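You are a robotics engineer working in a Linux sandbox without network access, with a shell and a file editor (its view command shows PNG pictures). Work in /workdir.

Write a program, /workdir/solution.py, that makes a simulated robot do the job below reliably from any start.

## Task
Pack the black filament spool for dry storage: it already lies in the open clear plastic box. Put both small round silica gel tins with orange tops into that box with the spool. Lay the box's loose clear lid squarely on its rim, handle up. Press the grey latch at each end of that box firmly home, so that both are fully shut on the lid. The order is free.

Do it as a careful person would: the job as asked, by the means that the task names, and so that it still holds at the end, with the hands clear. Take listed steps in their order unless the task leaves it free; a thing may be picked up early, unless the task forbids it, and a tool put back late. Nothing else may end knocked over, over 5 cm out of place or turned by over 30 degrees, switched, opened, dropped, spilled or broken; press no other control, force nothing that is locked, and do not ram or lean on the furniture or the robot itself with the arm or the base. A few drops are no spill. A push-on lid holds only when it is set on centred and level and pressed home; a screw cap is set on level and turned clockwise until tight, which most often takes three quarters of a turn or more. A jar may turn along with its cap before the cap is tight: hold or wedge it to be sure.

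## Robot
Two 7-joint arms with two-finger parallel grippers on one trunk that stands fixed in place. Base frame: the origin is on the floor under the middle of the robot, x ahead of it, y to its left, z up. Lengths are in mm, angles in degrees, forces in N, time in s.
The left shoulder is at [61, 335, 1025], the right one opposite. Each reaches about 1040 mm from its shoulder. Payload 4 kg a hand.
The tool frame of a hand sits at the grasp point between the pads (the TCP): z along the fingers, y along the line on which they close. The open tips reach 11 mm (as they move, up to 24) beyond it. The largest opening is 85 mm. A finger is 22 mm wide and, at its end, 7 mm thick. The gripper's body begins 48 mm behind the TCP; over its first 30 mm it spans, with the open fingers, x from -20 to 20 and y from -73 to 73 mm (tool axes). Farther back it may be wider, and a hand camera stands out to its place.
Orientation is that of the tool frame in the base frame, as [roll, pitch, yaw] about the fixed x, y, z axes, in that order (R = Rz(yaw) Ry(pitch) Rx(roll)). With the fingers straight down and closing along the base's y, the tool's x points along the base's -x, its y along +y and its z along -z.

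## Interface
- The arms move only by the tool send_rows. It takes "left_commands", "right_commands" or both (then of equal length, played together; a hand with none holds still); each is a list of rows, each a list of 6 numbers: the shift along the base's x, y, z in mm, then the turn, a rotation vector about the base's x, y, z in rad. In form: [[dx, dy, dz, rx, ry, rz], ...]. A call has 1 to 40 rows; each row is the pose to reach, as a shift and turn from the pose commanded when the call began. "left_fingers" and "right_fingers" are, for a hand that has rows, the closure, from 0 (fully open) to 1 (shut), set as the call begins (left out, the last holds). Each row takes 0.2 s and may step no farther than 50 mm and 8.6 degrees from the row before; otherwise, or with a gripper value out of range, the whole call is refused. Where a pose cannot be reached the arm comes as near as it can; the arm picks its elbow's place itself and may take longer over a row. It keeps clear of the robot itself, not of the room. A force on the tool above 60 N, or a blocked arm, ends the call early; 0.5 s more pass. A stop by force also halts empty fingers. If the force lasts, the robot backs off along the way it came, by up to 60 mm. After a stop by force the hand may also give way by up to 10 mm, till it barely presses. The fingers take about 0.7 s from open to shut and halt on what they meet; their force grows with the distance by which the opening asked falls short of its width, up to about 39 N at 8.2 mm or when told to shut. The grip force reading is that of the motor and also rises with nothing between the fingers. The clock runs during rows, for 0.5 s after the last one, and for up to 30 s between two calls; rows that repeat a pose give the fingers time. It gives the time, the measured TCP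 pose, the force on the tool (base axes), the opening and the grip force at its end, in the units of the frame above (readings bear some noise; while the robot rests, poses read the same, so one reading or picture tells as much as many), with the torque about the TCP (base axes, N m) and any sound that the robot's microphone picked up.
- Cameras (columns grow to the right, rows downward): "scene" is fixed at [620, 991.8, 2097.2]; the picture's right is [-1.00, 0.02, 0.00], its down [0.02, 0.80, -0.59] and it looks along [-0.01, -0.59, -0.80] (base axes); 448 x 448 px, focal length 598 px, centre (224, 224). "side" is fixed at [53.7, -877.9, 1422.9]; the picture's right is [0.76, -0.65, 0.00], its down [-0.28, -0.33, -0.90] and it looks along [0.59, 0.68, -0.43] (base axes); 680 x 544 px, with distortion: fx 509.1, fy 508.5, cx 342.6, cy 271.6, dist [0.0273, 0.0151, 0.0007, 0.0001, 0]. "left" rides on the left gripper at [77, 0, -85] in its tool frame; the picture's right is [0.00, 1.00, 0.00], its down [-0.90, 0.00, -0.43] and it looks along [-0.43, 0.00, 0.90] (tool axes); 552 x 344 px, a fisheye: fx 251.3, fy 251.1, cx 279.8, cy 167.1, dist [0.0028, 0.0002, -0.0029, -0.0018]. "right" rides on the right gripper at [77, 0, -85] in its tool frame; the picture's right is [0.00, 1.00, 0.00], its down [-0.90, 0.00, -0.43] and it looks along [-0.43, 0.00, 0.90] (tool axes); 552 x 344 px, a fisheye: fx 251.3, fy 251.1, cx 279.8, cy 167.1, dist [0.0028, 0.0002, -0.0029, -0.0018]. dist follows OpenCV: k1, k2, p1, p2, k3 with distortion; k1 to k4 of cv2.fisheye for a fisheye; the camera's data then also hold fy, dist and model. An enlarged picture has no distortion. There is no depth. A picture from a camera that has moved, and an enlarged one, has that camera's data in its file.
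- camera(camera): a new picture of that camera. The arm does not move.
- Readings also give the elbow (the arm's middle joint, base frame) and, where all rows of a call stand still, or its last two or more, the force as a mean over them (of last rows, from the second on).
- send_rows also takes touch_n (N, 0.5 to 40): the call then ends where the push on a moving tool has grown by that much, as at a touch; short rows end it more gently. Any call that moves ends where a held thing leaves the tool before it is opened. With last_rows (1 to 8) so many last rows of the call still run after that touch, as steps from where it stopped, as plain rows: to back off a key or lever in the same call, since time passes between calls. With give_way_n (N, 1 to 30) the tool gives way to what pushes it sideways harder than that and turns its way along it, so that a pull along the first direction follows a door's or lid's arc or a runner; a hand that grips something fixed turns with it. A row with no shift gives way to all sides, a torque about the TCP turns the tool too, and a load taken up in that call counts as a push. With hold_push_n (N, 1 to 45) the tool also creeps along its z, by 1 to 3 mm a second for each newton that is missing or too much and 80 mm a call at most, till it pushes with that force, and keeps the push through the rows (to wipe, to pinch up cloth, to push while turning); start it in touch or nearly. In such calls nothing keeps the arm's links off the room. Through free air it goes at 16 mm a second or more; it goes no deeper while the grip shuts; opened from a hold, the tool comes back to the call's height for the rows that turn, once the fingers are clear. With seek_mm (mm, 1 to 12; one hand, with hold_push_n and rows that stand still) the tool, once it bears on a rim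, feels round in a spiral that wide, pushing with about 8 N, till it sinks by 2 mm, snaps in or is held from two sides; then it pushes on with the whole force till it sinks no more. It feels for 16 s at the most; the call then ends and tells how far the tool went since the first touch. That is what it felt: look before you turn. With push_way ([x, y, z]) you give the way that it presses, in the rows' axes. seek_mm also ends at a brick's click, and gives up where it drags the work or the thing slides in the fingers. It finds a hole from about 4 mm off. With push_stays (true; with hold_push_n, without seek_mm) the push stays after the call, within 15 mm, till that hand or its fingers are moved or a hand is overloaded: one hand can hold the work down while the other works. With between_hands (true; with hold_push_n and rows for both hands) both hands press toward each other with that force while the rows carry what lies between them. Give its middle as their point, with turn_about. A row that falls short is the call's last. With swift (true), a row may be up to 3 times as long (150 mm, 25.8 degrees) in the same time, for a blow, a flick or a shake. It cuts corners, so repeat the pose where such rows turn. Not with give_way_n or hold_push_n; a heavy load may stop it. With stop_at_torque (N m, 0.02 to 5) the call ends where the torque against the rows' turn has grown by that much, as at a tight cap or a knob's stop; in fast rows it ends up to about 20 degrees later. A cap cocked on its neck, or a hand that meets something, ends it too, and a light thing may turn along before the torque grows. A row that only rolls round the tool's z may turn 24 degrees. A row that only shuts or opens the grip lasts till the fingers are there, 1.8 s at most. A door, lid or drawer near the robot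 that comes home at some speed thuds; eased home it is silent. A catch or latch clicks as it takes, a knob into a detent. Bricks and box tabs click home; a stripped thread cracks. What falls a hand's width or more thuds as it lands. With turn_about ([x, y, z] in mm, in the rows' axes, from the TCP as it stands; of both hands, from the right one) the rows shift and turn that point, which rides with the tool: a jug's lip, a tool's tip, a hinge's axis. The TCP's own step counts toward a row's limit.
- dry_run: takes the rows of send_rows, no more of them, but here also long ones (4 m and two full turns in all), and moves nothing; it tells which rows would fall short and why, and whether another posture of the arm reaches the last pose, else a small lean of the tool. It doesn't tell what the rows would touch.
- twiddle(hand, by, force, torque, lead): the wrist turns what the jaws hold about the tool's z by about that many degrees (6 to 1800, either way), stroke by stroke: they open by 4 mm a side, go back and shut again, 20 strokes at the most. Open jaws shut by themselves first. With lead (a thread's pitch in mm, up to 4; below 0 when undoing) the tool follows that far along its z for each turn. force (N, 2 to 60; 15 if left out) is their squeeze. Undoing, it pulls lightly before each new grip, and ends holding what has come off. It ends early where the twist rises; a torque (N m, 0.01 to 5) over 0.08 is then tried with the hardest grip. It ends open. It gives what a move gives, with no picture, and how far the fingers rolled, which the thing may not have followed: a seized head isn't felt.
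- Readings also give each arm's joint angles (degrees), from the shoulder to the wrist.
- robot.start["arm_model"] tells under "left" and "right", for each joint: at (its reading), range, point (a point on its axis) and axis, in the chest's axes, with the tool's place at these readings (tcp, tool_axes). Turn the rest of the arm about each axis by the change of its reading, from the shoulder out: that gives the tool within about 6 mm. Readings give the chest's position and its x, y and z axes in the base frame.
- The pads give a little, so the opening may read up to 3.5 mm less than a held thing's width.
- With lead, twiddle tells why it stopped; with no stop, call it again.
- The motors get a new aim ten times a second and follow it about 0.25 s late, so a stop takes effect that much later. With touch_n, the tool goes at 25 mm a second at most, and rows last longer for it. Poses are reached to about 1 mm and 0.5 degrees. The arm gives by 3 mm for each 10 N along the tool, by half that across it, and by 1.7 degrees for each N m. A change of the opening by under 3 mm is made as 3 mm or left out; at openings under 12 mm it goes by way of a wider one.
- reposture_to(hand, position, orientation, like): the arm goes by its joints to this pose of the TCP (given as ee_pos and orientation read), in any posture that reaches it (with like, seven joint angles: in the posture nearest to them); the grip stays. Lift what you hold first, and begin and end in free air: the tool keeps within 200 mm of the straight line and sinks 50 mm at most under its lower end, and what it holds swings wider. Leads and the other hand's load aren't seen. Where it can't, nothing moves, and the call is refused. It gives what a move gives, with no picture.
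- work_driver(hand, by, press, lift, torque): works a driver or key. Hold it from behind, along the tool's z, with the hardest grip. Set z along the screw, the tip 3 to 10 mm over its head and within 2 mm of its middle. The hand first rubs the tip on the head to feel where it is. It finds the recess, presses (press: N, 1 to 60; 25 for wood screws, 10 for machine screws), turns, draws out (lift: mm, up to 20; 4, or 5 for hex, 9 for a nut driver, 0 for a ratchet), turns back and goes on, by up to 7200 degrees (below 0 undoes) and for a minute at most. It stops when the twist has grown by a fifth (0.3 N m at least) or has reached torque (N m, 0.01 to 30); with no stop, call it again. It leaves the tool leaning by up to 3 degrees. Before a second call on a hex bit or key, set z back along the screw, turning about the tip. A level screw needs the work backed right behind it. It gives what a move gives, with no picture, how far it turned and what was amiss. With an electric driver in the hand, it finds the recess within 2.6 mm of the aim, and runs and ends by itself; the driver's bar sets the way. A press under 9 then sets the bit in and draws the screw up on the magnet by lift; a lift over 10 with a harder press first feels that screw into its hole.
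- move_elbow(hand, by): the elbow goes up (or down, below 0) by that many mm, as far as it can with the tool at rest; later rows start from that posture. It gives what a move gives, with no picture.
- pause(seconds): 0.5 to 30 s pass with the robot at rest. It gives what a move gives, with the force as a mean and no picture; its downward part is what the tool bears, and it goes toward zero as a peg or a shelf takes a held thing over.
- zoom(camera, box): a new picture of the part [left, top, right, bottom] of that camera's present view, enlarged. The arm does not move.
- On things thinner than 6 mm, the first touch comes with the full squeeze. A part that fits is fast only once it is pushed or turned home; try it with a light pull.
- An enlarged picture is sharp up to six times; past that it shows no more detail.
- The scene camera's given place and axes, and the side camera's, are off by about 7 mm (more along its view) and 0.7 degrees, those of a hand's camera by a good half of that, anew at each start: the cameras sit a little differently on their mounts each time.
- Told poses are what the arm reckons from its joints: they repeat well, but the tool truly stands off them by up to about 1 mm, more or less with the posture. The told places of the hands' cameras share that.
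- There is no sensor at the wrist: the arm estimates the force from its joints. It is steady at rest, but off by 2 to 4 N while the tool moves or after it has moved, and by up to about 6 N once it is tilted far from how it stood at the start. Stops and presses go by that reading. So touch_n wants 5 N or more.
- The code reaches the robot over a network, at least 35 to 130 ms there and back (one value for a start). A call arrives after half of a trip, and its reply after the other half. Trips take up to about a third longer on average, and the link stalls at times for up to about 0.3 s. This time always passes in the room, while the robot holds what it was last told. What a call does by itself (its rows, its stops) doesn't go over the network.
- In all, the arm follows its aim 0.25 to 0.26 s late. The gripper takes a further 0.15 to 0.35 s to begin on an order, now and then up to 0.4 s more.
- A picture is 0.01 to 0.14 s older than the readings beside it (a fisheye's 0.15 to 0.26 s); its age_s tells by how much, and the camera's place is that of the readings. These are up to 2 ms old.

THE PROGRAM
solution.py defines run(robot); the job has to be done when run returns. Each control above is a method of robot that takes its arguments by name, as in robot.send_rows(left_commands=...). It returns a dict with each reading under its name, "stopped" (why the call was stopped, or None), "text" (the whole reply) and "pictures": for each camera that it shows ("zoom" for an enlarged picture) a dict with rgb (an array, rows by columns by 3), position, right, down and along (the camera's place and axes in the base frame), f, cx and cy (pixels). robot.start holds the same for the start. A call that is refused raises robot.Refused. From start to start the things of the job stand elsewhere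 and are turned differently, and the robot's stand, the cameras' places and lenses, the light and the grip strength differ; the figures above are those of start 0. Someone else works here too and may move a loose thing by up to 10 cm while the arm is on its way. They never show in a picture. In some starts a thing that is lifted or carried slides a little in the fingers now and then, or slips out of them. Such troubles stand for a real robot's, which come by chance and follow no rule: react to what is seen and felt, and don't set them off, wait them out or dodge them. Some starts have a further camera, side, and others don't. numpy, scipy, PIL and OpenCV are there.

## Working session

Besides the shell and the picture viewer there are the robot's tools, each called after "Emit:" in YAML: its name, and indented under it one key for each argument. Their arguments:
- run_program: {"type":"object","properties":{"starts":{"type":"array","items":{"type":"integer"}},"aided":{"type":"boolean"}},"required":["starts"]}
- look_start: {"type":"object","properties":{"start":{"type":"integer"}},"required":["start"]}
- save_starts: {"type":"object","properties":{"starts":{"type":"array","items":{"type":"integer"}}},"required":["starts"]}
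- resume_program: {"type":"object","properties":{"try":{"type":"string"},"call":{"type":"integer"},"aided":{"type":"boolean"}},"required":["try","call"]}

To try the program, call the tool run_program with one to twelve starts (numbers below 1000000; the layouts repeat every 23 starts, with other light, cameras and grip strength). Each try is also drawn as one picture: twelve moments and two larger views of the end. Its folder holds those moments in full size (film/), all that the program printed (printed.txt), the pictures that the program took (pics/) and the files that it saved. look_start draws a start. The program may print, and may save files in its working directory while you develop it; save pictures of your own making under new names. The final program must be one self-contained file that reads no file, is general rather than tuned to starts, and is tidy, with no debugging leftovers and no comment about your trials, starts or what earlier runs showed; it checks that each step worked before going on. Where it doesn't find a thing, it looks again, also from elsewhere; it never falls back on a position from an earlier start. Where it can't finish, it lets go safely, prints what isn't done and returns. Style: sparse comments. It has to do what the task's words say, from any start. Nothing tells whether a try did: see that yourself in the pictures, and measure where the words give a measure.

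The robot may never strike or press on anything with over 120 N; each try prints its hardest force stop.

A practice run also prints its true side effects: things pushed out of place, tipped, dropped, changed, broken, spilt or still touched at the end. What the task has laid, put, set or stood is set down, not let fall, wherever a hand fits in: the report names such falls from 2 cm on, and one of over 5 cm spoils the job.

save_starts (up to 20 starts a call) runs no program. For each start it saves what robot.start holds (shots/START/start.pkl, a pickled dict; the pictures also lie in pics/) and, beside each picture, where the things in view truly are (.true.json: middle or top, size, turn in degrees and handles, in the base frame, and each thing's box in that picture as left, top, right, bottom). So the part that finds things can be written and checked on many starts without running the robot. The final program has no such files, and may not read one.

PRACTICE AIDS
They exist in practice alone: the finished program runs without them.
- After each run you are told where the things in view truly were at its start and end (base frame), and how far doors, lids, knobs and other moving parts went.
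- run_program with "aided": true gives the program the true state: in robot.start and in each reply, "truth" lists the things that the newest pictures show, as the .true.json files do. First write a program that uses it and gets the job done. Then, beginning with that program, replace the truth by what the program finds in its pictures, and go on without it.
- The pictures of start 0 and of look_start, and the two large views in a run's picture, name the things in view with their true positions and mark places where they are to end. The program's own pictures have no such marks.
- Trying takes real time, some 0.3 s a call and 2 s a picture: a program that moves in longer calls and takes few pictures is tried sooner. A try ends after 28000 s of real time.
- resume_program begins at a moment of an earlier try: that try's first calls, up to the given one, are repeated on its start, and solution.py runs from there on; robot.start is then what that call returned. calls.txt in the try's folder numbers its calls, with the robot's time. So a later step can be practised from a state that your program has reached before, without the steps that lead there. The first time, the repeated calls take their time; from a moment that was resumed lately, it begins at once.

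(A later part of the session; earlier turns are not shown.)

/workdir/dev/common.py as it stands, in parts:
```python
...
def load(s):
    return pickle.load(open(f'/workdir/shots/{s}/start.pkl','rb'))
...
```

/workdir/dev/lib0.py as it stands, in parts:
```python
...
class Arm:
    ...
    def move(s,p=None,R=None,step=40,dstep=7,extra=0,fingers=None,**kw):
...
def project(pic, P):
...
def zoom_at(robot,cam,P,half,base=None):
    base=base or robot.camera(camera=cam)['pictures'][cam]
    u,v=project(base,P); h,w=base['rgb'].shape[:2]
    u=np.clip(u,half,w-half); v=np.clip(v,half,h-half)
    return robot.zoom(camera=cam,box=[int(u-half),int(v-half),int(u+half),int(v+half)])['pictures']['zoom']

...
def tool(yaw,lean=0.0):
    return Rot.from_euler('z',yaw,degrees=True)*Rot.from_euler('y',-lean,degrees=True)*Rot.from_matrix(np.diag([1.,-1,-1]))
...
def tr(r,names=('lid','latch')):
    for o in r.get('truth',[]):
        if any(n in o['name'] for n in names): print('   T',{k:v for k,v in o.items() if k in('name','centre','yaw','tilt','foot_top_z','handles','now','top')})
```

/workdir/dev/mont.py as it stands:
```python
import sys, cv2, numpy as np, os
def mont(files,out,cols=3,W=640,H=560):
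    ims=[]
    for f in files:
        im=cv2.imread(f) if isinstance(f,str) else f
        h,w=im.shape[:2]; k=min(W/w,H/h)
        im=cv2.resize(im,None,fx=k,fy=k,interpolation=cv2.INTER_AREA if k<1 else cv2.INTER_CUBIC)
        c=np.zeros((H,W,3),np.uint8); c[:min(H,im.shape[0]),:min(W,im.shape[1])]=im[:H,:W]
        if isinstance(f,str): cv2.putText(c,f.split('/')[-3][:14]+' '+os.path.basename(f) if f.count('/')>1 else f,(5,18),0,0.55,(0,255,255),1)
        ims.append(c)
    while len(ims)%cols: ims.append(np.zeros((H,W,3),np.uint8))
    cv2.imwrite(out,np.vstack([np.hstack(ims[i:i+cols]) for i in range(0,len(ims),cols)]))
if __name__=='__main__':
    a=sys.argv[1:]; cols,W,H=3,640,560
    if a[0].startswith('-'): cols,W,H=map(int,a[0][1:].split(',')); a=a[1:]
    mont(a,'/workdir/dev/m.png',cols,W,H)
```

```bash
cd /workdir/runs/005_start0; grep -E "goal|repost|lid|right_(mean|moment|width|grip)" printed.txt; cd pics; ls; python3 /workdir/dev/mont.py -3,640,480 *_right.png *_zoom.png
```

```text
repost [-9. 19. -0. 74. -2. 77.  9.] 0.044052942322864 [-8.6, 19.1, 0.8, 74.1, -2.0, 76.9, 9.7] [559.7, -400.1, 1099.7] 7.6 None
right goal [ 700. -400. 1000.] got [ 699.9 -400.4 1001.2] [-179.9, -24.9, 0.0] F [-0.5, 0.2, 1.3] M [0.06, -0.08, -0.23] w 85.0 J [-8.3, 31.1, -0.4, 78.0, -4.5, 46.2, 10.4] stop None
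right goal [ 680. -380.  880.] got [ 679.5 -380.7  880.2] [-179.6, -40.2, -90.3] F [0.4, 0.8, 0.7] M [-0.13, 0.15, 0.0] w 85.0 J [32.2, 62.9, 47.4, 59.8, -0.9, 70.9, -94.3] stop None
right goal [ 680. -400.  830.] got [ 680.1 -399.7  830. ] [180.0, -39.8, -90.1] F [0.0, -0.8, 1.5] M [0.06, -0.07, 0.13] w 42.0 J [30.5, 66.2, 46.2, 62.4, -2.0, 65.0, -95.0] stop None
right goal [ 680. -400.  785.] got [ 679.8 -400.4  784.2] [179.9, -39.8, -90.1] F [-0.2, -0.1, 1.8] M [0.2, -0.07, 0.15] w 42.0 J [30.2, 70.2, 45.3, 62.9, -3.1, 61.6, -97.0] stop None
right goal [ 680. -400.  785.] got [ 679.8 -400.1  784.5] [180.0, -39.8, -90.0] F [-0.3, -0.3, 1.8] M [0.41, -0.1, 0.36] w 9.4 J [30.2, 70.1, 45.3, 63.0, -3.0, 61.5, -96.9] stop None
right_mean force: [-0.12, 0.22, 2.05]
right_moment: [0.41, -0.1, 0.36]
right_width: 9.4
right_gripper_force: 38.1
   T {'name': 'low storage box lid', 'centre': [780.0, -400.0, 765.0], 'yaw': -90.0, 'tilt': 0, 'foot_top_z': [740.0, 790.0], 'handles': [[680.0, -400.0, 783.0]]}
right goal [ 680. -400.  815.] got [ 679.9 -399.7  815.1] [-179.7, -40.1, -90.3] F [1.0, -0.8, -1.3] M [0.12, 0.22, 0.07] w 9.4 J [30.7, 67.6, 46.1, 62.9, -2.2, 63.6, -96.0] stop None
right_mean force: [-0.14, -0.67, -0.64]
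right_moment: [0.2, -0.08, 0.35]
right_width: 9.4
right_gripper_force: 38.9
   T {'name': 'low storage box lid', 'centre': [778.0, -400.0, 786.0], 'yaw': -90.0, 'tilt': 5, 'foot_top_z': [740.0, 832.0], 'handles': [[680.0, -400.0, 813.0]]}
right goal [ 680. -400.  900.] got [ 679.8 -400.1  900.5] [-180.0, -40.0, -90.1] F [0.1, -1.0, -3.4] M [-0.06, 0.31, 0.01] w 9.4 J [30.4, 60.8, 47.4, 59.8, 0.0, 71.4, -92.0] stop None
right_mean force: [-0.62, -0.71, -3.04]
right_moment: [0.01, -0.15, -0.22]
right_width: 9.4
right_gripper_force: 39.2
   T {'name': 'low storage box lid', 'centre': [768.0, -399.0, 847.0], 'yaw': -90.0, 'tilt': 20, 'foot_top_z': [740.0, 953.0], 'handles': [[680.0, -400.0, 897.0]]}
   T {'name': 'low storage box lid', 'centre': [768.0, -400.0, 846.0], 'yaw': -90.0, 'tilt': 19, 'foot_top_z': [740.0, 953.0], 'handles': [[680.0, -400.0, 897.0]]}
right_mean force: [-0.41, -0.87, -1.69]
right_moment: [0.01, 0.11, 0.14]
right_width: 9.4
right_gripper_force: 38.5
   T {'name': 'low storage box lid', 'centre': [768.0, -399.0, 847.0], 'yaw': -90.0, 'tilt': 19, 'foot_top_z': [740.0, 953.0], 'handles': [[680.0, -400.0, 897.0]]}
000_left.json
000_left.png
000_right.json
000_right.png
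000_scene.json
000_scene.png
000_side.json
000_side.png
003_right.json
003_right.png
005_right.json
005_right.png
007_right.json
007_right.png
010_right.json
010_right.png
014_right.json
014_right.png
017_zoom.json
017_zoom.png
018_side.json
018_side.png
022_zoom.json
022_zoom.png
023_side.json
023_side.png
024_right.json
024_right.png
027_side.json
027_side.png
```

View /workdir/dev/m.png

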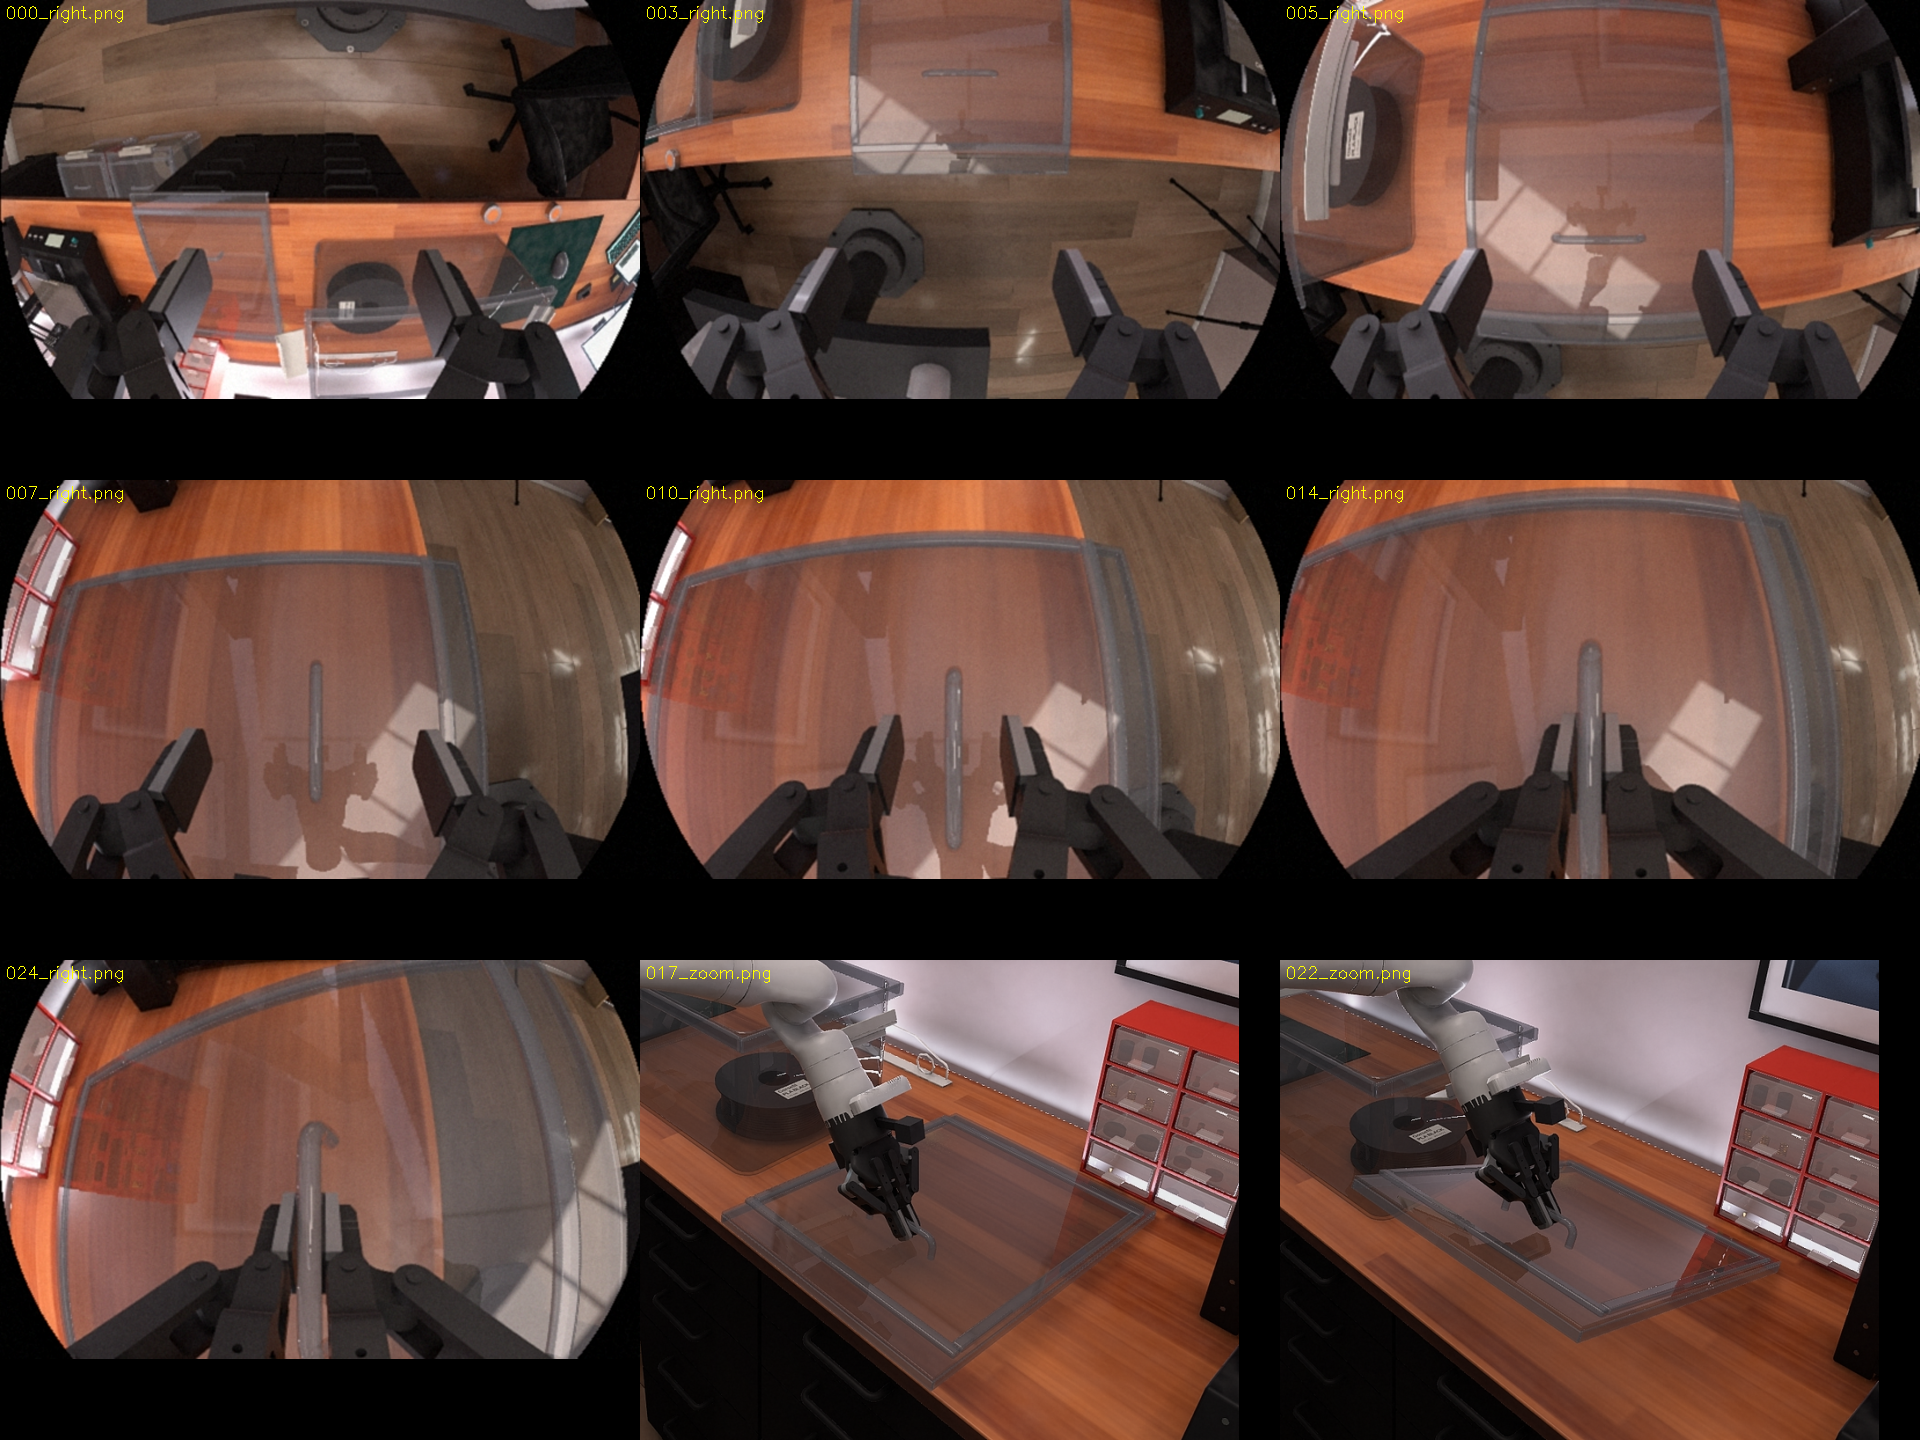

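```bash
cd /workdir; cat > dev/meas.py <<'E'
import sys, json, cv2, numpy as np
sys.path.insert(0,'/workdir/dev')
from lib0 import project
def loadpic(f):
    p=json.load(open(f.replace('.png','.json')))
    p={k:(np.array(v) if isinstance(v,list) else v) for k,v in p.items()}
    p['rgb']=cv2.imread(f)[:,:,::-1].copy(); return p
def rectify(pic,o,ex,ey,xr,yr,res):
    xs=np.arange(xr[0],xr[1],res); ys=np.arange(yr[0],yr[1],res)
    P=np.asarray(o,float)+xs[None,:,None]*np.asarray(ex,float)+ys[:,None,None]*np.asarray(ey,float)
    uv=np.nan_to_num(project(pic,P),nan=-1).astype(np.float32)
    return cv2.remap(pic['rgb'],uv[...,0],uv[...,1],cv2.INTER_CUBIC)
def grid(im,xr,yr,res,step=10):
    im=im[:,:,::-1].copy()
    for x in range(int(np.ceil(xr[0]/step))*step,int(xr[1]),step):
        u=int((x-xr[0])/res); cv2.line(im,(u,0),(u,8),(0,255,255),1); cv2.putText(im,str(x),(u-10,20),0,0.35,(0,255,255),1)
        for y in range(int(np.ceil(yr[0]/step))*step,int(yr[1]),step): cv2.circle(im,(u,int((y-yr[0])/res)),1,(0,255,0),-1)
    for y in range(int(np.ceil(yr[0]/step))*step,int(yr[1]),step):
        v=int((y-yr[0])/res); cv2.line(im,(0,v),(8,v),(0,255,255),1); cv2.putText(im,str(y),(10,v+4),0,0.35,(0,255,255),1)
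    return im
E
cd dev; python3 -c "
from meas import *
p=loadpic('../runs/004_start0/pics/004_zoom.png')
a=grid(rectify(p,[680,-400,740],[0,-1,0],[0,0,-1],(-80,80),(-70,10),0.15),(-80,80),(-70,10),0.15)
p=loadpic('../runs/003_start0/pics/009_zoom.png')
b=grid(rectify(p,[680,-400,783],[0,-1,0],[1,0,0],(-80,80),(-40,40),0.15),(-80,80),(-40,40),0.15)
cv2.imwrite('m.png',np.clip(np.vstack([a,b])*1.4,0,255).astype(np.uint8))
"
```

```text
(no output)
```

View /workdir/dev/m.png

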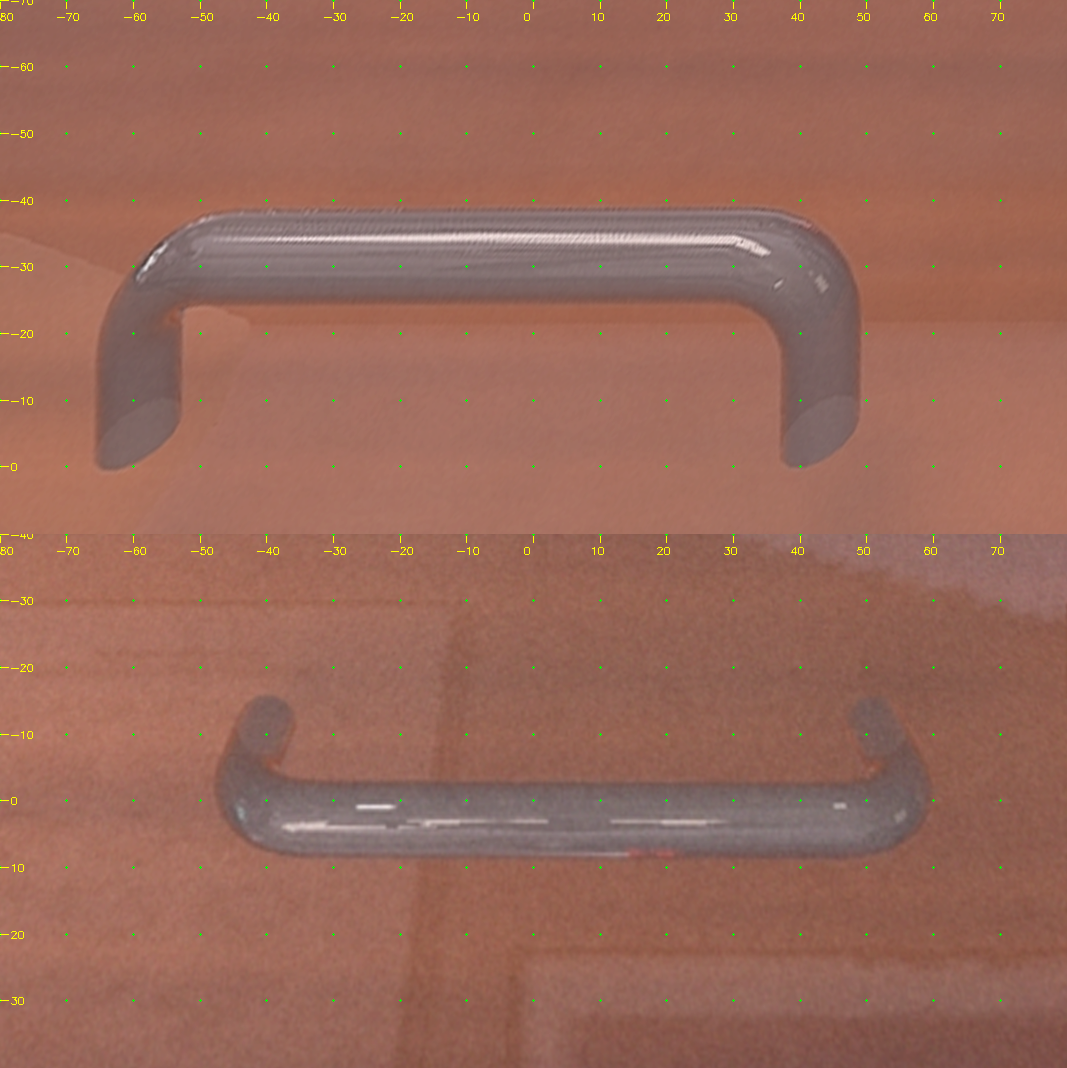

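```bash
cd /workdir; cat dev/lib0.py > solution.py; cat >> solution.py <<'E'

def run(robot):
    st={'r':robot.start}
    L=Arm(robot,'left',st); R=Arm(robot,'right',st)
    R.move([680,-442,830],tool(-90,40))
    R.move([680,-442,784],step=10,touch_n=8)
    r=R.move(fingers=1,extra=5)
    r=robot.pause(seconds=1.5); print(r['right_mean force'],r['right_moment'])
    r=robot.camera(camera='right'); tr(r,['lid'])
    R.move([680,-442,815],step=5)
    r=robot.pause(seconds=1.5); print(r['right_mean force'],r['right_moment'])
    r=robot.camera(camera='side'); tr(r,['lid'])
    R.move([680,-442,900],step=10)
    r=robot.pause(seconds=1.5); print(r['right_mean force'],r['right_moment'])
    r=zoom_at(robot,'side',[750,-400,870],160,r['pictures']['side'] if 'side' in r['pictures'] else None)
    r=robot.camera(camera='right'); tr(r,['lid'])
    r=robot.pause(seconds=10); print(r['right_mean force'],r['right_moment'])
    r=robot.camera(camera='side'); tr(r,['lid'])
E
cat runs/005_start0/calls.txt | head -12
```

```text
1 7.6 s reposture_to
2 7.7 s camera
3 9.3 s send_rows
4 9.4 s camera
5 12.6 s send_rows
6 12.7 s camera
7 14.3 s send_rows
8 14.4 s camera
9 16.8 s send_rows
10 19.2 s send_rows
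11 19.3 s camera
12 21.1 s send_rows
```

Emit:
resume_program:
  try: "runs/005_start0"
  call: 7
  aided: true

```text
start 0: the program ran to its end; ended at 42 s after 15 calls; force stops 0; side effects: box low lid is still touched; picture: runs/006_start0/film.png
truly, at the start (base frame, mm): silica gel tin middle [584.0, 492.0, 751.0], turned 89.0 degrees; low storage box top [800.0, 100.0, 744.0], turned 0.0 degrees; silica gel tin middle [581.0, 275.0, 751.0], turned 94.0 degrees; low storage box lid middle [780.0, -400.0, 765.0], turned -90.0 degrees; low storage box rim top [800.0, 100.0, 980.0], turned 0.0 degrees; low storage box front latch middle [800.0, -182.0, 950.0], turned to 70.0 degrees (shut 0.0, open 70.0); low storage box back latch middle [800.0, 382.0, 950.0], turned to 70.0 degrees (shut 0.0, open 70.0)
truly, at the end (base frame, mm): silica gel tin middle [584.0, 492.0, 751.0], turned 89.0 degrees; low storage box top [800.0, 100.0, 744.0], turned 0.0 degrees; silica gel tin middle [581.0, 275.0, 751.0], turned 94.0 degrees; low storage box lid middle [779.0, -400.0, 880.0], turned -90.0 degrees; low storage box rim top [800.0, 100.0, 980.0], turned 0.0 degrees; low storage box front latch middle [800.0, -182.0, 950.0], turned to 70.0 degrees (shut 0.0, open 70.0); low storage box back latch middle [800.0, 382.0, 950.0], turned to 70.0 degrees (shut 0.0, open 70.0); middle desk unit top drawer middle [778.0, -418.0, 627.0], slid to 0.0 (shut 0.0, open 400.0); portal printer power switch middle [655.0, -808.0, 794.0], slid to 0.0 (shut 0.0, open 14.0); bed spring middle [1064.0, -461.0, 884.0], turned -97.0 degrees; bed spring middle [1063.0, -487.0, 884.0], turned -87.0 degrees; middle desk unit fourth drawer middle [778.0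, -418.0, 525.0], slid to 0.0 (shut 0.0, open 400.0); bed spring middle [1063.0, -514.0, 884.0], turned -87.0 degrees; shaft coupler middle [1066.0, -464.0, 949.0], turned -90.0 degrees; shaft coupler middle [1069.0, -498.0, 949.0], turned -107.0 degrees; brass insert middle [1062.0, -565.0, 880.0], turned -104.0 degrees
truly, parts that move: low storage box front latch turns from 0 (shut) to 70 (open) degrees: 70 at the start, 70 to 70 on the way, 70 at the end; low storage box back latch turns from 0 (shut) to 70 (open) degrees: 70 at the start, 70 to 70 on the way, 70 at the end; middle desk unit top drawer slides from 0 (shut) to 400 (open) mm: 0 at the start, 0 to 0 on the way, 0 at the end; orange organiser top row left drawer slides from 0 (shut) to 80 (open) mm: 0 at the start, 0 to 0 on the way, 0 at the end; orange organiser second row left drawer slides from 0 (shut) to 80 (open) mm: 0 at the start, 0 to 0 on the way, 0 at the end; middle desk unit fourth drawer slides from 0 (shut) to 400 (open) mm: 0 at the start, 0 to 0 on the way, 0 at the end; portal printer power switch slides from 0 (shut) to 14 (open) mm: 0 at the start, 0 to 0 on the way, 0 at the end; left desk unit top drawer slides from 0 (shut) to 400 (open) mm: 0 at the start, 0 to 0 on the way, 0 at the end
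right goal [ 680. -442.  830.] got [ 680.4 -442.1  830.2] [-179.9, -40.2, -90.0] F [0.0, 0.6, 2.9] M [0.24, -0.02, 0.02] w 42.0 J [27.5, 65.7, 46.4, 64.7, -1.3, 61.2, -92.4] stop None
right goal [ 680. -442.  784.] got [ 680.  -442.4  783.3] [179.9, -40.4, -89.9] F [-0.8, 1.5, 2.9] M [0.08, -0.15, 0.31] w 42.0 J [27.3, 69.9, 45.5, 65.1, -2.4, 57.7, -94.6] stop None
right goal [ 680. -442.  784.] got [ 680.  -442.   783.8] [180.0, -40.3, -90.0] F [-1.3, 2.5, 3.4] M [-0.03, -0.2, 0.11] w 10.1 J [27.3, 69.8, 45.5, 65.2, -2.4, 57.7, -94.6] stop None
[-1.19, 2.12, 3.41] [0.1, -0.35, 0.44]
   T {'name': 'low storage box lid', 'centre': [780.0, -400.0, 765.0], 'yaw': -90.0, 'tilt': 0, 'foot_top_z': [740.0, 790.0], 'handles': [[680.0, -400.0, 783.0]]}
right goal [ 680. -442.  815.] got [ 679.2 -442.8  814.9] [179.9, -40.1, -89.9] F [-0.4, -1.2, -3.3] M [-0.2, 0.36, 0.1] w 10.1 J [27.4, 66.8, 46.0, 65.3, -1.7, 59.8, -93.0] stop None
[-0.47, -1.14, -3.34] [-0.19, 0.35, 0.09]
   T {'name': 'low storage box lid', 'centre': [779.0, -401.0, 795.0], 'yaw': -90.0, 'tilt': 1, 'foot_top_z': [768.0, 822.0], 'handles': [[679.0, -401.0, 814.0]]}
right goal [ 680. -442.  900.] got [ 679.7 -442.3  899.9] [179.9, -40.1, -89.9] F [-1.1, -0.8, -3.8] M [0.0, 0.22, 0.22] w 10.1 J [27.4, 60.0, 47.5, 62.2, 0.4, 67.5, -89.2] stop None
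[-0.27, -0.88, -2.82] [0.11, 0.3, 0.14]
   T {'name': 'low storage box lid', 'centre': [779.0, -400.0, 880.0], 'yaw': -90.0, 'tilt': 1, 'foot_top_z': [852.0, 907.0], 'handles': [[679.0, -400.0, 899.0]]}
[-0.14, -0.86, -2.72] [0.1, 0.3, 0.15]
   T {'name': 'low storage box lid', 'centre': [779.0, -400.0, 880.0], 'yaw': -90.0, 'tilt': 1, 'foot_top_z': [852.0, 907.0], 'handles': [[679.0, -400.0, 899.0]]}
```

```bash
cd /workdir; cat dev/lib0.py > solution.py; cat >> solution.py <<'E'

def run(robot):
    st={'r':robot.start}
    L=Arm(robot,'left',st); R=Arm(robot,'right',st)
    L.move([300,500,1200])
    R.move([620,-442,1060],tool(-90,40),step=20)
    R.move([680,-250,1060],tool(-45,40),step=20,dstep=4)
    r=robot.camera(camera='right'); tr(r,['lid'])
    R.move([842,0,1050],tool(0,40),step=20,dstep=4)
    r=robot.camera(camera='right'); tr(r,['lid'])
    r=robot.camera(camera='side'); tr(r,['lid']); base=r['pictures']['side']
    zoom_at(robot,'side',[780,0,990],130,base)
    R.move([842.5,0,1033],step=5)
    r=robot.pause(seconds=1); print(r['right_mean force'],r['right_moment'])
    r=robot.camera(camera='right'); tr(r,['lid'])
    zoom_at(robot,'side',[633,-144,980],45,base)
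    for z in (1026,1022,1018,1014,1011,1008):
        r=R.move([842.5,0,z],step=2,touch_n=10,extra=3)
        r=robot.camera(camera='right'); tr(r,['lid'])
    zoom_at(robot,'side',[633,-144,980],45,base)
    R.move(fingers=0.5,extra=4)
    R.move(R.p+[-30,0,40])
    r=robot.camera(camera='right'); tr(r,['lid'])
    zoom_at(robot,'side',[633,-144,980],45,base)
    zoom_at(robot,'side',[800,-160,970],45,base)
E
```

```text
(no output)
```

Emit:
resume_program:
  try: "runs/006_start0"
  call: 20
  aided: true

```text
start 0: the program ran to its end; ended at 64 s after 30 calls; force stops 0; side effects: none; picture: runs/007_start0/film.png
truly, at the start (base frame, mm): silica gel tin middle [584.0, 492.0, 751.0], turned 89.0 degrees; low storage box top [800.0, 100.0, 744.0], turned 0.0 degrees; silica gel tin middle [581.0, 275.0, 751.0], turned 94.0 degrees; low storage box lid middle [780.0, -400.0, 765.0], turned -90.0 degrees; low storage box rim top [800.0, 100.0, 980.0], turned 0.0 degrees; low storage box front latch middle [800.0, -182.0, 950.0], turned to 70.0 degrees (shut 0.0, open 70.0); low storage box back latch middle [800.0, 382.0, 950.0], turned to 70.0 degrees (shut 0.0, open 70.0)
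truly, at the end (base frame, mm): silica gel tin middle [584.0, 492.0, 751.0], turned 89.0 degrees; low storage box top [800.0, 100.0, 744.0], turned 0.0 degrees; silica gel tin middle [581.0, 275.0, 751.0], turned 94.0 degrees; low storage box lid middle [800.0, 100.0, 993.0], turned 0.0 degrees; low storage box rim top [800.0, 100.0, 980.0], turned 0.0 degrees; low storage box front latch middle [800.0, -182.0, 950.0], turned to 70.0 degrees (shut 0.0, open 70.0); low storage box back latch middle [800.0, 382.0, 950.0], turned to 70.0 degrees (shut 0.0, open 70.0); low storage box middle [800.0, 100.0, 860.0], turned 0.0 degrees; filament spool middle [810.0, -8.0, 775.0], turned 0.0 degrees; car outline ornament middle [1115.0, -10.0, 779.0], turned -90.0 degrees; left desk unit top drawer middle [778.0, -50.0, 627.0], slid to 0.0 (shut 0.0, open 400.0)
truly, parts that move: low storage box front latch turns from 0 (shut) to 70 (open) degrees: 70 at the start, 70 to 70 on the way, 70 at the end; low storage box back latch turns from 0 (shut) to 70 (open) degrees: 70 at the start, 70 to 70 on the way, 70 at the end; middle desk unit top drawer slides from 0 (shut) to 400 (open) mm: 0 at the start, 0 to 0 on the way, 0 at the end; middle desk unit fourth drawer slides from 0 (shut) to 400 (open) mm: 0 at the start, 0 to 0 on the way, 0 at the end; portal printer power switch slides from 0 (shut) to 14 (open) mm: 0 at the start, 0 to 0 on the way, 0 at the end; left desk unit top drawer slides from 0 (shut) to 400 (open) mm: 0 at the start, 0 to 0 on the way, 0 at the end
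e': 'low storage box lid', 'centre': [801.0, 99.0, 1005.0], 'yaw': 0.0, 'tilt': 1, 'foot_top_z': [976.0, 1035.0], 'handles': [[801.0, 0.0, 1025.0]]}
right goal [ 842.5    0.  1022. ] got [8.4300e+02 3.0000e-01 1.0223e+03] [180.0, -40.4, 0.1] F [-0.5, -0.7, -3.0] M [-0.17, -0.3, -0.2] w 10.1 J [33.7, 57.7, 17.5, 31.4, 4.3, 55.9, -30.1] stop None
   T {'name': 'low storage box lid', 'centre': [801.0, 100.0, 1001.0], 'yaw': 0.0, 'tilt': 1, 'foot_top_z': [971.0, 1031.0], 'handles': [[801.0, 0.0, 1021.0]]}
right goal [ 842.5    0.  1018. ] got [8.4340e+02 3.0000e-01 1.0176e+03] [-180.0, -40.2, 0.0] F [-0.8, -1.2, -2.5] M [-0.33, -0.1, -0.03] w 10.1 J [33.7, 57.8, 17.4, 31.8, 4.3, 55.5, -30.2] stop None
   T {'name': 'low storage box lid', 'centre': [801.0, 100.0, 997.0], 'yaw': 0.0, 'tilt': 1, 'foot_top_z': [968.0, 1026.0], 'handles': [[801.0, 0.0, 1017.0]]}
right goal [ 842.5    0.  1014. ] got [8.4300e+02 3.0000e-01 1.0137e+03] [-179.6, -40.0, -0.2] F [0.2, 0.7, -1.4] M [0.03, 0.16, -0.19] w 10.1 J [33.6, 57.8, 17.3, 32.3, 4.1, 55.0, -30.3] stop None
   T {'name': 'low storage box lid', 'centre': [800.0, 100.0, 994.0], 'yaw': 0.0, 'tilt': 0, 'foot_top_z': [968.0, 1021.0], 'handles': [[801.0, 0.0, 1013.0]]}
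right goal [ 842.5    0.  1011. ] got [ 8.4300e+02 -1.0000e-01  1.0117e+03] [-179.7, -39.8, -0.3] F [-1.3, -0.7, 0.5] M [0.27, -0.16, -0.21] w 10.1 J [33.6, 58.0, 17.3, 32.3, 4.1, 55.1, -30.4] stop None
   T {'name': 'low storage box lid', 'centre': [800.0, 100.0, 993.0], 'yaw': 0.0, 'tilt': 0, 'foot_top_z': [968.0, 1018.0], 'handles': [[801.0, 0.0, 1011.0]]}
right goal [ 842.5    0.  1008. ] got [ 8.4290e+02 -2.0000e-01  1.0117e+03] [-179.6, -40.1, -0.3] F [-0.4, -0.2, 6.3] M [0.1, 0.31, -0.22] w 10.1 J [33.7, 57.7, 17.4, 33.0, 4.2, 54.4, -30.5] stop None
   T {'name': 'low storage box lid', 'centre': [800.0, 100.0, 993.0], 'yaw': 0.0, 'tilt': 0, 'foot_top_z': [968.0, 1018.0], 'handles': [[801.0, 0.0, 1011.0]]}
right goal [ 842.5    0.  1008. ] got [ 8.4280e+02 -3.0000e-01  1.0117e+03] [-179.7, -40.1, -0.2] F [-0.7, -0.4, 2.4] M [0.2, 0.15, -0.22] w 42.3 J [33.7, 57.7, 17.4, 33.1, 4.2, 54.4, -30.5] stop None
right goal [ 812.5    0.  1048. ] got [8.129e+02 2.000e-01 1.048e+03] [-179.7, -40.1, -0.2] F [-0.3, 1.2, 0.3] M [0.08, 0.02, -0.22] w 42.3 J [36.1, 51.8, 17.9, 39.0, 5.2, 54.7, -31.1] stop None
   T {'name': 'low storage box lid', 'centre': [800.0, 100.0, 993.0], 'yaw': 0.0, 'tilt': 0, 'foot_top_z': [968.0, 1018.0], 'handles': [[800.0, 0.0, 1011.0]]}
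```

```bash
cd /workdir/runs/007_start0; tail -32 calls.txt | tr '\n' ';'; head -14 printed.txt; cd pics; ls *png; python3 /workdir/dev/mont.py -3,640,512 $(ls *_right.png | sed -n '3,4p') $(ls *_right.png | tail -1) *_zoom.png
```

```text
19 31.5 s zoom;20 31.6 s camera;21 36.0 s send_rows;22 38.5 s send_rows;23 41.5 s send_rows;24 41.6 s camera;25 45.2 s send_rows;26 45.3 s camera;27 45.4 s camera;28 45.5 s zoom;29 47.0 s send_rows;30 48.6 s pause;31 48.7 s camera;32 48.8 s zoom;33 50.8 s send_rows;34 50.9 s camera;35 52.5 s send_rows;36 52.6 s camera;37 54.2 s send_rows;38 54.4 s camera;39 56.0 s send_rows;40 56.1 s camera;41 57.7 s send_rows;42 57.8 s camera;43 59.4 s send_rows;44 59.5 s camera;45 59.6 s zoom;46 62.6 s send_rows;47 63.8 s send_rows;48 63.8 s camera;49 64.0 s zoom;50 64.1 s zoom;left goal [ 300.  500. 1200.] got [ 300.1  500.2 1199.3] [-179.7, 0.0, 179.9] F [0.3, -0.8, -0.7] M [0.08, 0.23, 0.02] w 85.0 J [73.6, -30.3, 61.4, 81.5, 28.1, 111.4, 175.4] stop None
right goal [ 620. -442. 1060.] got [ 620.1 -441.7 1060.5] [179.9, -40.0, -89.9] F [0.8, -0.5, -3.4] M [-0.17, 0.46, -0.01] w 10.1 J [32.4, 43.9, 51.8, 64.4, 6.7, 78.5, -82.8] stop None
right goal [ 680. -250. 1060.] got [ 679.5 -249.8 1059.5] [-179.9, -40.5, -45.0] F [0.1, -1.0, -2.7] M [-0.28, 0.38, 0.13] w 10.1 J [47.7, 35.8, 41.7, 74.8, 14.3, 56.4, -67.1] stop None
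   T {'name': 'low storage box lid', 'centre': [720.0, -149.0, 1040.0], 'yaw': -45.0, 'tilt': 1, 'foot_top_z': [1012.0, 1069.0], 'handles': [[650.0, -220.0, 1059.0]]}
right goal [ 842.    0. 1050.] got [8.4330e+02 5.0000e-01 1.0501e+03] [-179.8, -40.5, 0.0] F [-0.1, 1.4, -3.1] M [-0.54, -0.1, -0.3] w 10.1 J [32.9, 57.9, 17.2, 25.6, 3.8, 61.0, -29.1] stop None
   T {'name': 'low storage box lid', 'centre': [801.0, 100.0, 1029.0], 'yaw': 0.0, 'tilt': 1, 'foot_top_z': [999.0, 1059.0], 'handles': [[801.0, 0.0, 1048.0]]}
   T {'name': 'low storage box lid', 'centre': [801.0, 100.0, 1029.0], 'yaw': 0.0, 'tilt': 1, 'foot_top_z': [999.0, 1059.0], 'handles': [[801.0, 0.0, 1048.0]]}
right goal [ 842.5    0.  1033. ] got [8.4280e+02 4.0000e-01 1.0338e+03] [179.9, -40.3, 0.2] F [-0.3, -0.5, -3.8] M [-0.26, -0.16, -0.03] w 10.1 J [33.4, 57.7, 17.4, 29.2, 4.1, 58.1, -29.6] stop None
[0.18, -0.77, -4.18] [-0.26, -0.15, -0.02]
   T {'name': 'low storage box lid', 'centre': [800.0, 100.0, 1012.0], 'yaw': 0.0, 'tilt': 1, 'foot_top_z': [982.0, 1042.0], 'handles': [[801.0, 0.0, 1031.0]]}
right goal [ 842.5    0.  1026. ] got [ 8.4350e+02 -1.0000e-01  1.0264e+03] [180.0, -40.3, 0.1] F [-1.0, -0.4, -3.8] M [-0.21, -0.25, -0.09] w 10.1 J [33.5, 57.8, 17.4, 30.4, 4.2, 56.8, -29.9] stop None
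   T {'name': 'low storage box lid', 'centre': [801.0, 99.0, 1005.0], 'yaw': 0.0, 'tilt': 1, 'foot_top_z': [976.0, 1035.0], 'handles': [[801.0, 0.0, 1025.0]]}
right goal [ 842.5    0.  1022. ] got [8.4300e+02 3.0000e-01 1.0223e+03] [180.0, -40.4, 0.1] F [-0.5, -0.7, -3.0] M [-0.17, -0.3, -0.2] w 10.1 J [33.7, 57.7, 17.5, 31.4, 4.3, 55.9, -30.1] stop None
   T {'name': 'low storage box lid', 'centre': [801.0, 100.0, 1001.0], 'yaw': 0.0, 'tilt': 1, 'foot_top_z': [971.0, 1031.0], 'handles': [[801.0, 0.0, 1021.0]]}
028_right.png
033_right.png
036_right.png
037_side.png
038_zoom.png
041_right.png
042_zoom.png
045_right.png
047_right.png
049_right.png
052_right.png
054_right.png
056_right.png
057_zoom.png
061_right.png
062_zoom.png
063_zoom.png
```

View /workdir/dev/m.png

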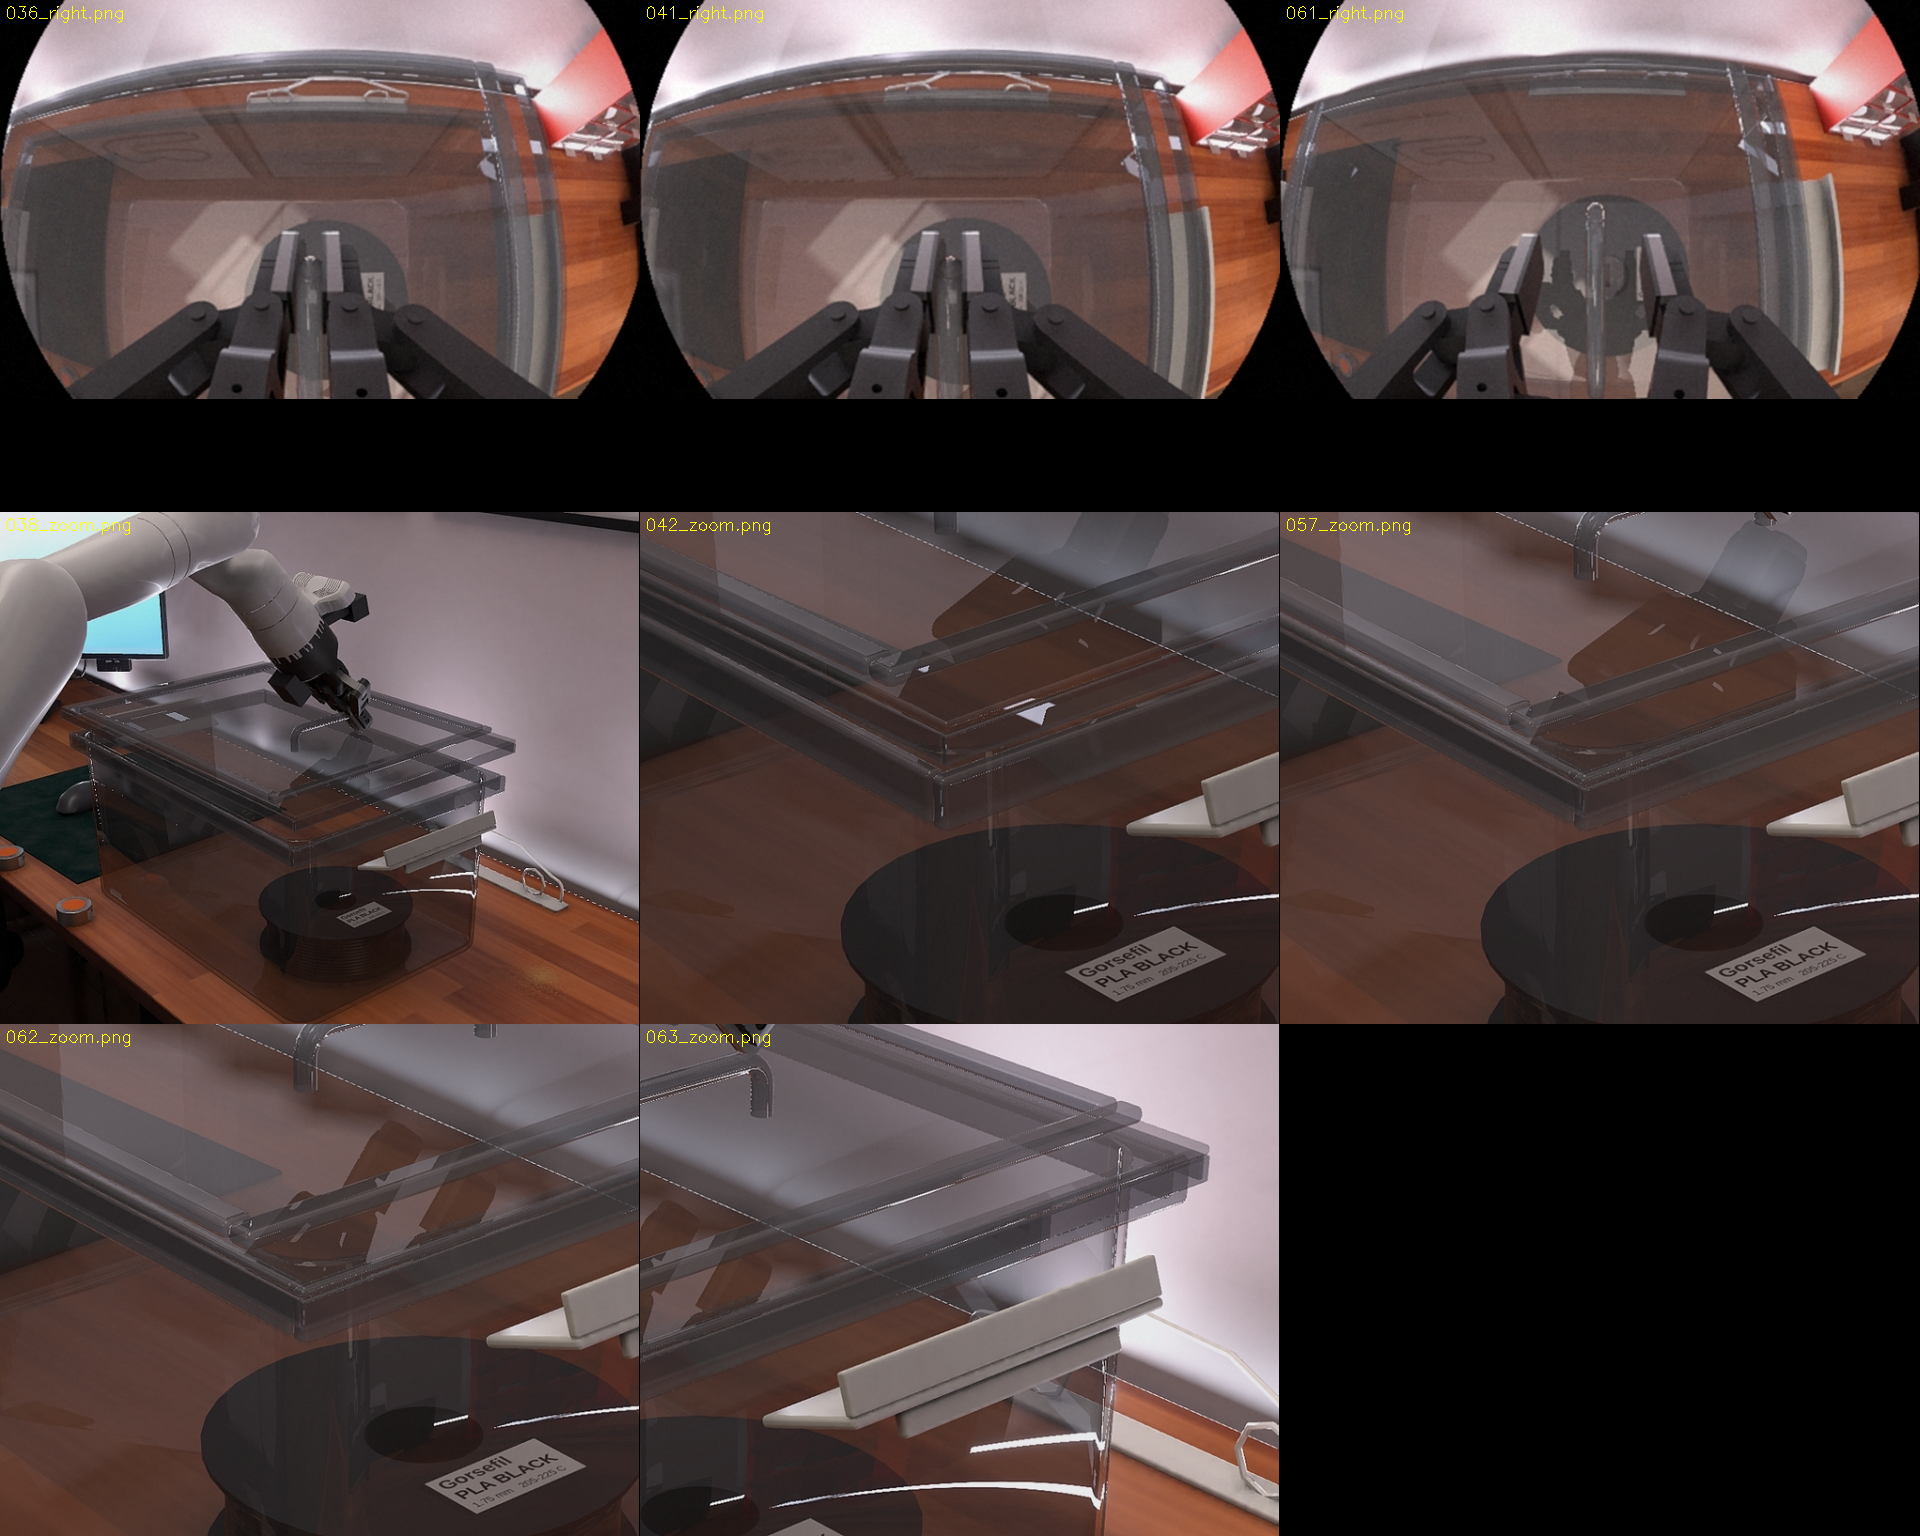

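```bash
cd /workdir/dev; python3 -c "
from meas import *
p=loadpic('../runs/003_start0/pics/014_zoom.png'); print(p['position'])
xr,yr=(-90,30),(-70,30)
a=grid(rectify(p,[710,-152,940],[0,1,0],[0,0,-1],xr,yr,0.15),xr,yr,0.15)
p=loadpic('../runs/007_start0/pics/063_zoom.png')
b=grid(rectify(p,[710,-152,940],[0,1,0],[0,0,-1],xr,yr,0.15),xr,yr,0.15)
p=loadpic('../runs/004_start0/pics/032_zoom.png'); print(p['position'])
xr,yr=(-40,80),(-40,60)
c=grid(rectify(p,[633.5,-144,980],[0,1,0],[1,0,0],xr,yr,0.15),xr,yr,0.15)
p=loadpic('../runs/004_start0/pics/015_zoom.png'); print(p['position'])
d=grid(rectify(p,[531,-571.5,755],[0,1,0],[1,0,0],xr,yr,0.15),xr,yr,0.15)
cv2.imwrite('m.png',np.clip(np.vstack([np.hstack([a,b]),np.hstack([c,d])])*1.3,0,255).astype(np.uint8))
"
```

```text
[ 438.2 -159.9  967.6]
[ 616.9 -145.3 1130.6]
[ 523.4 -559.5  914.3]
```

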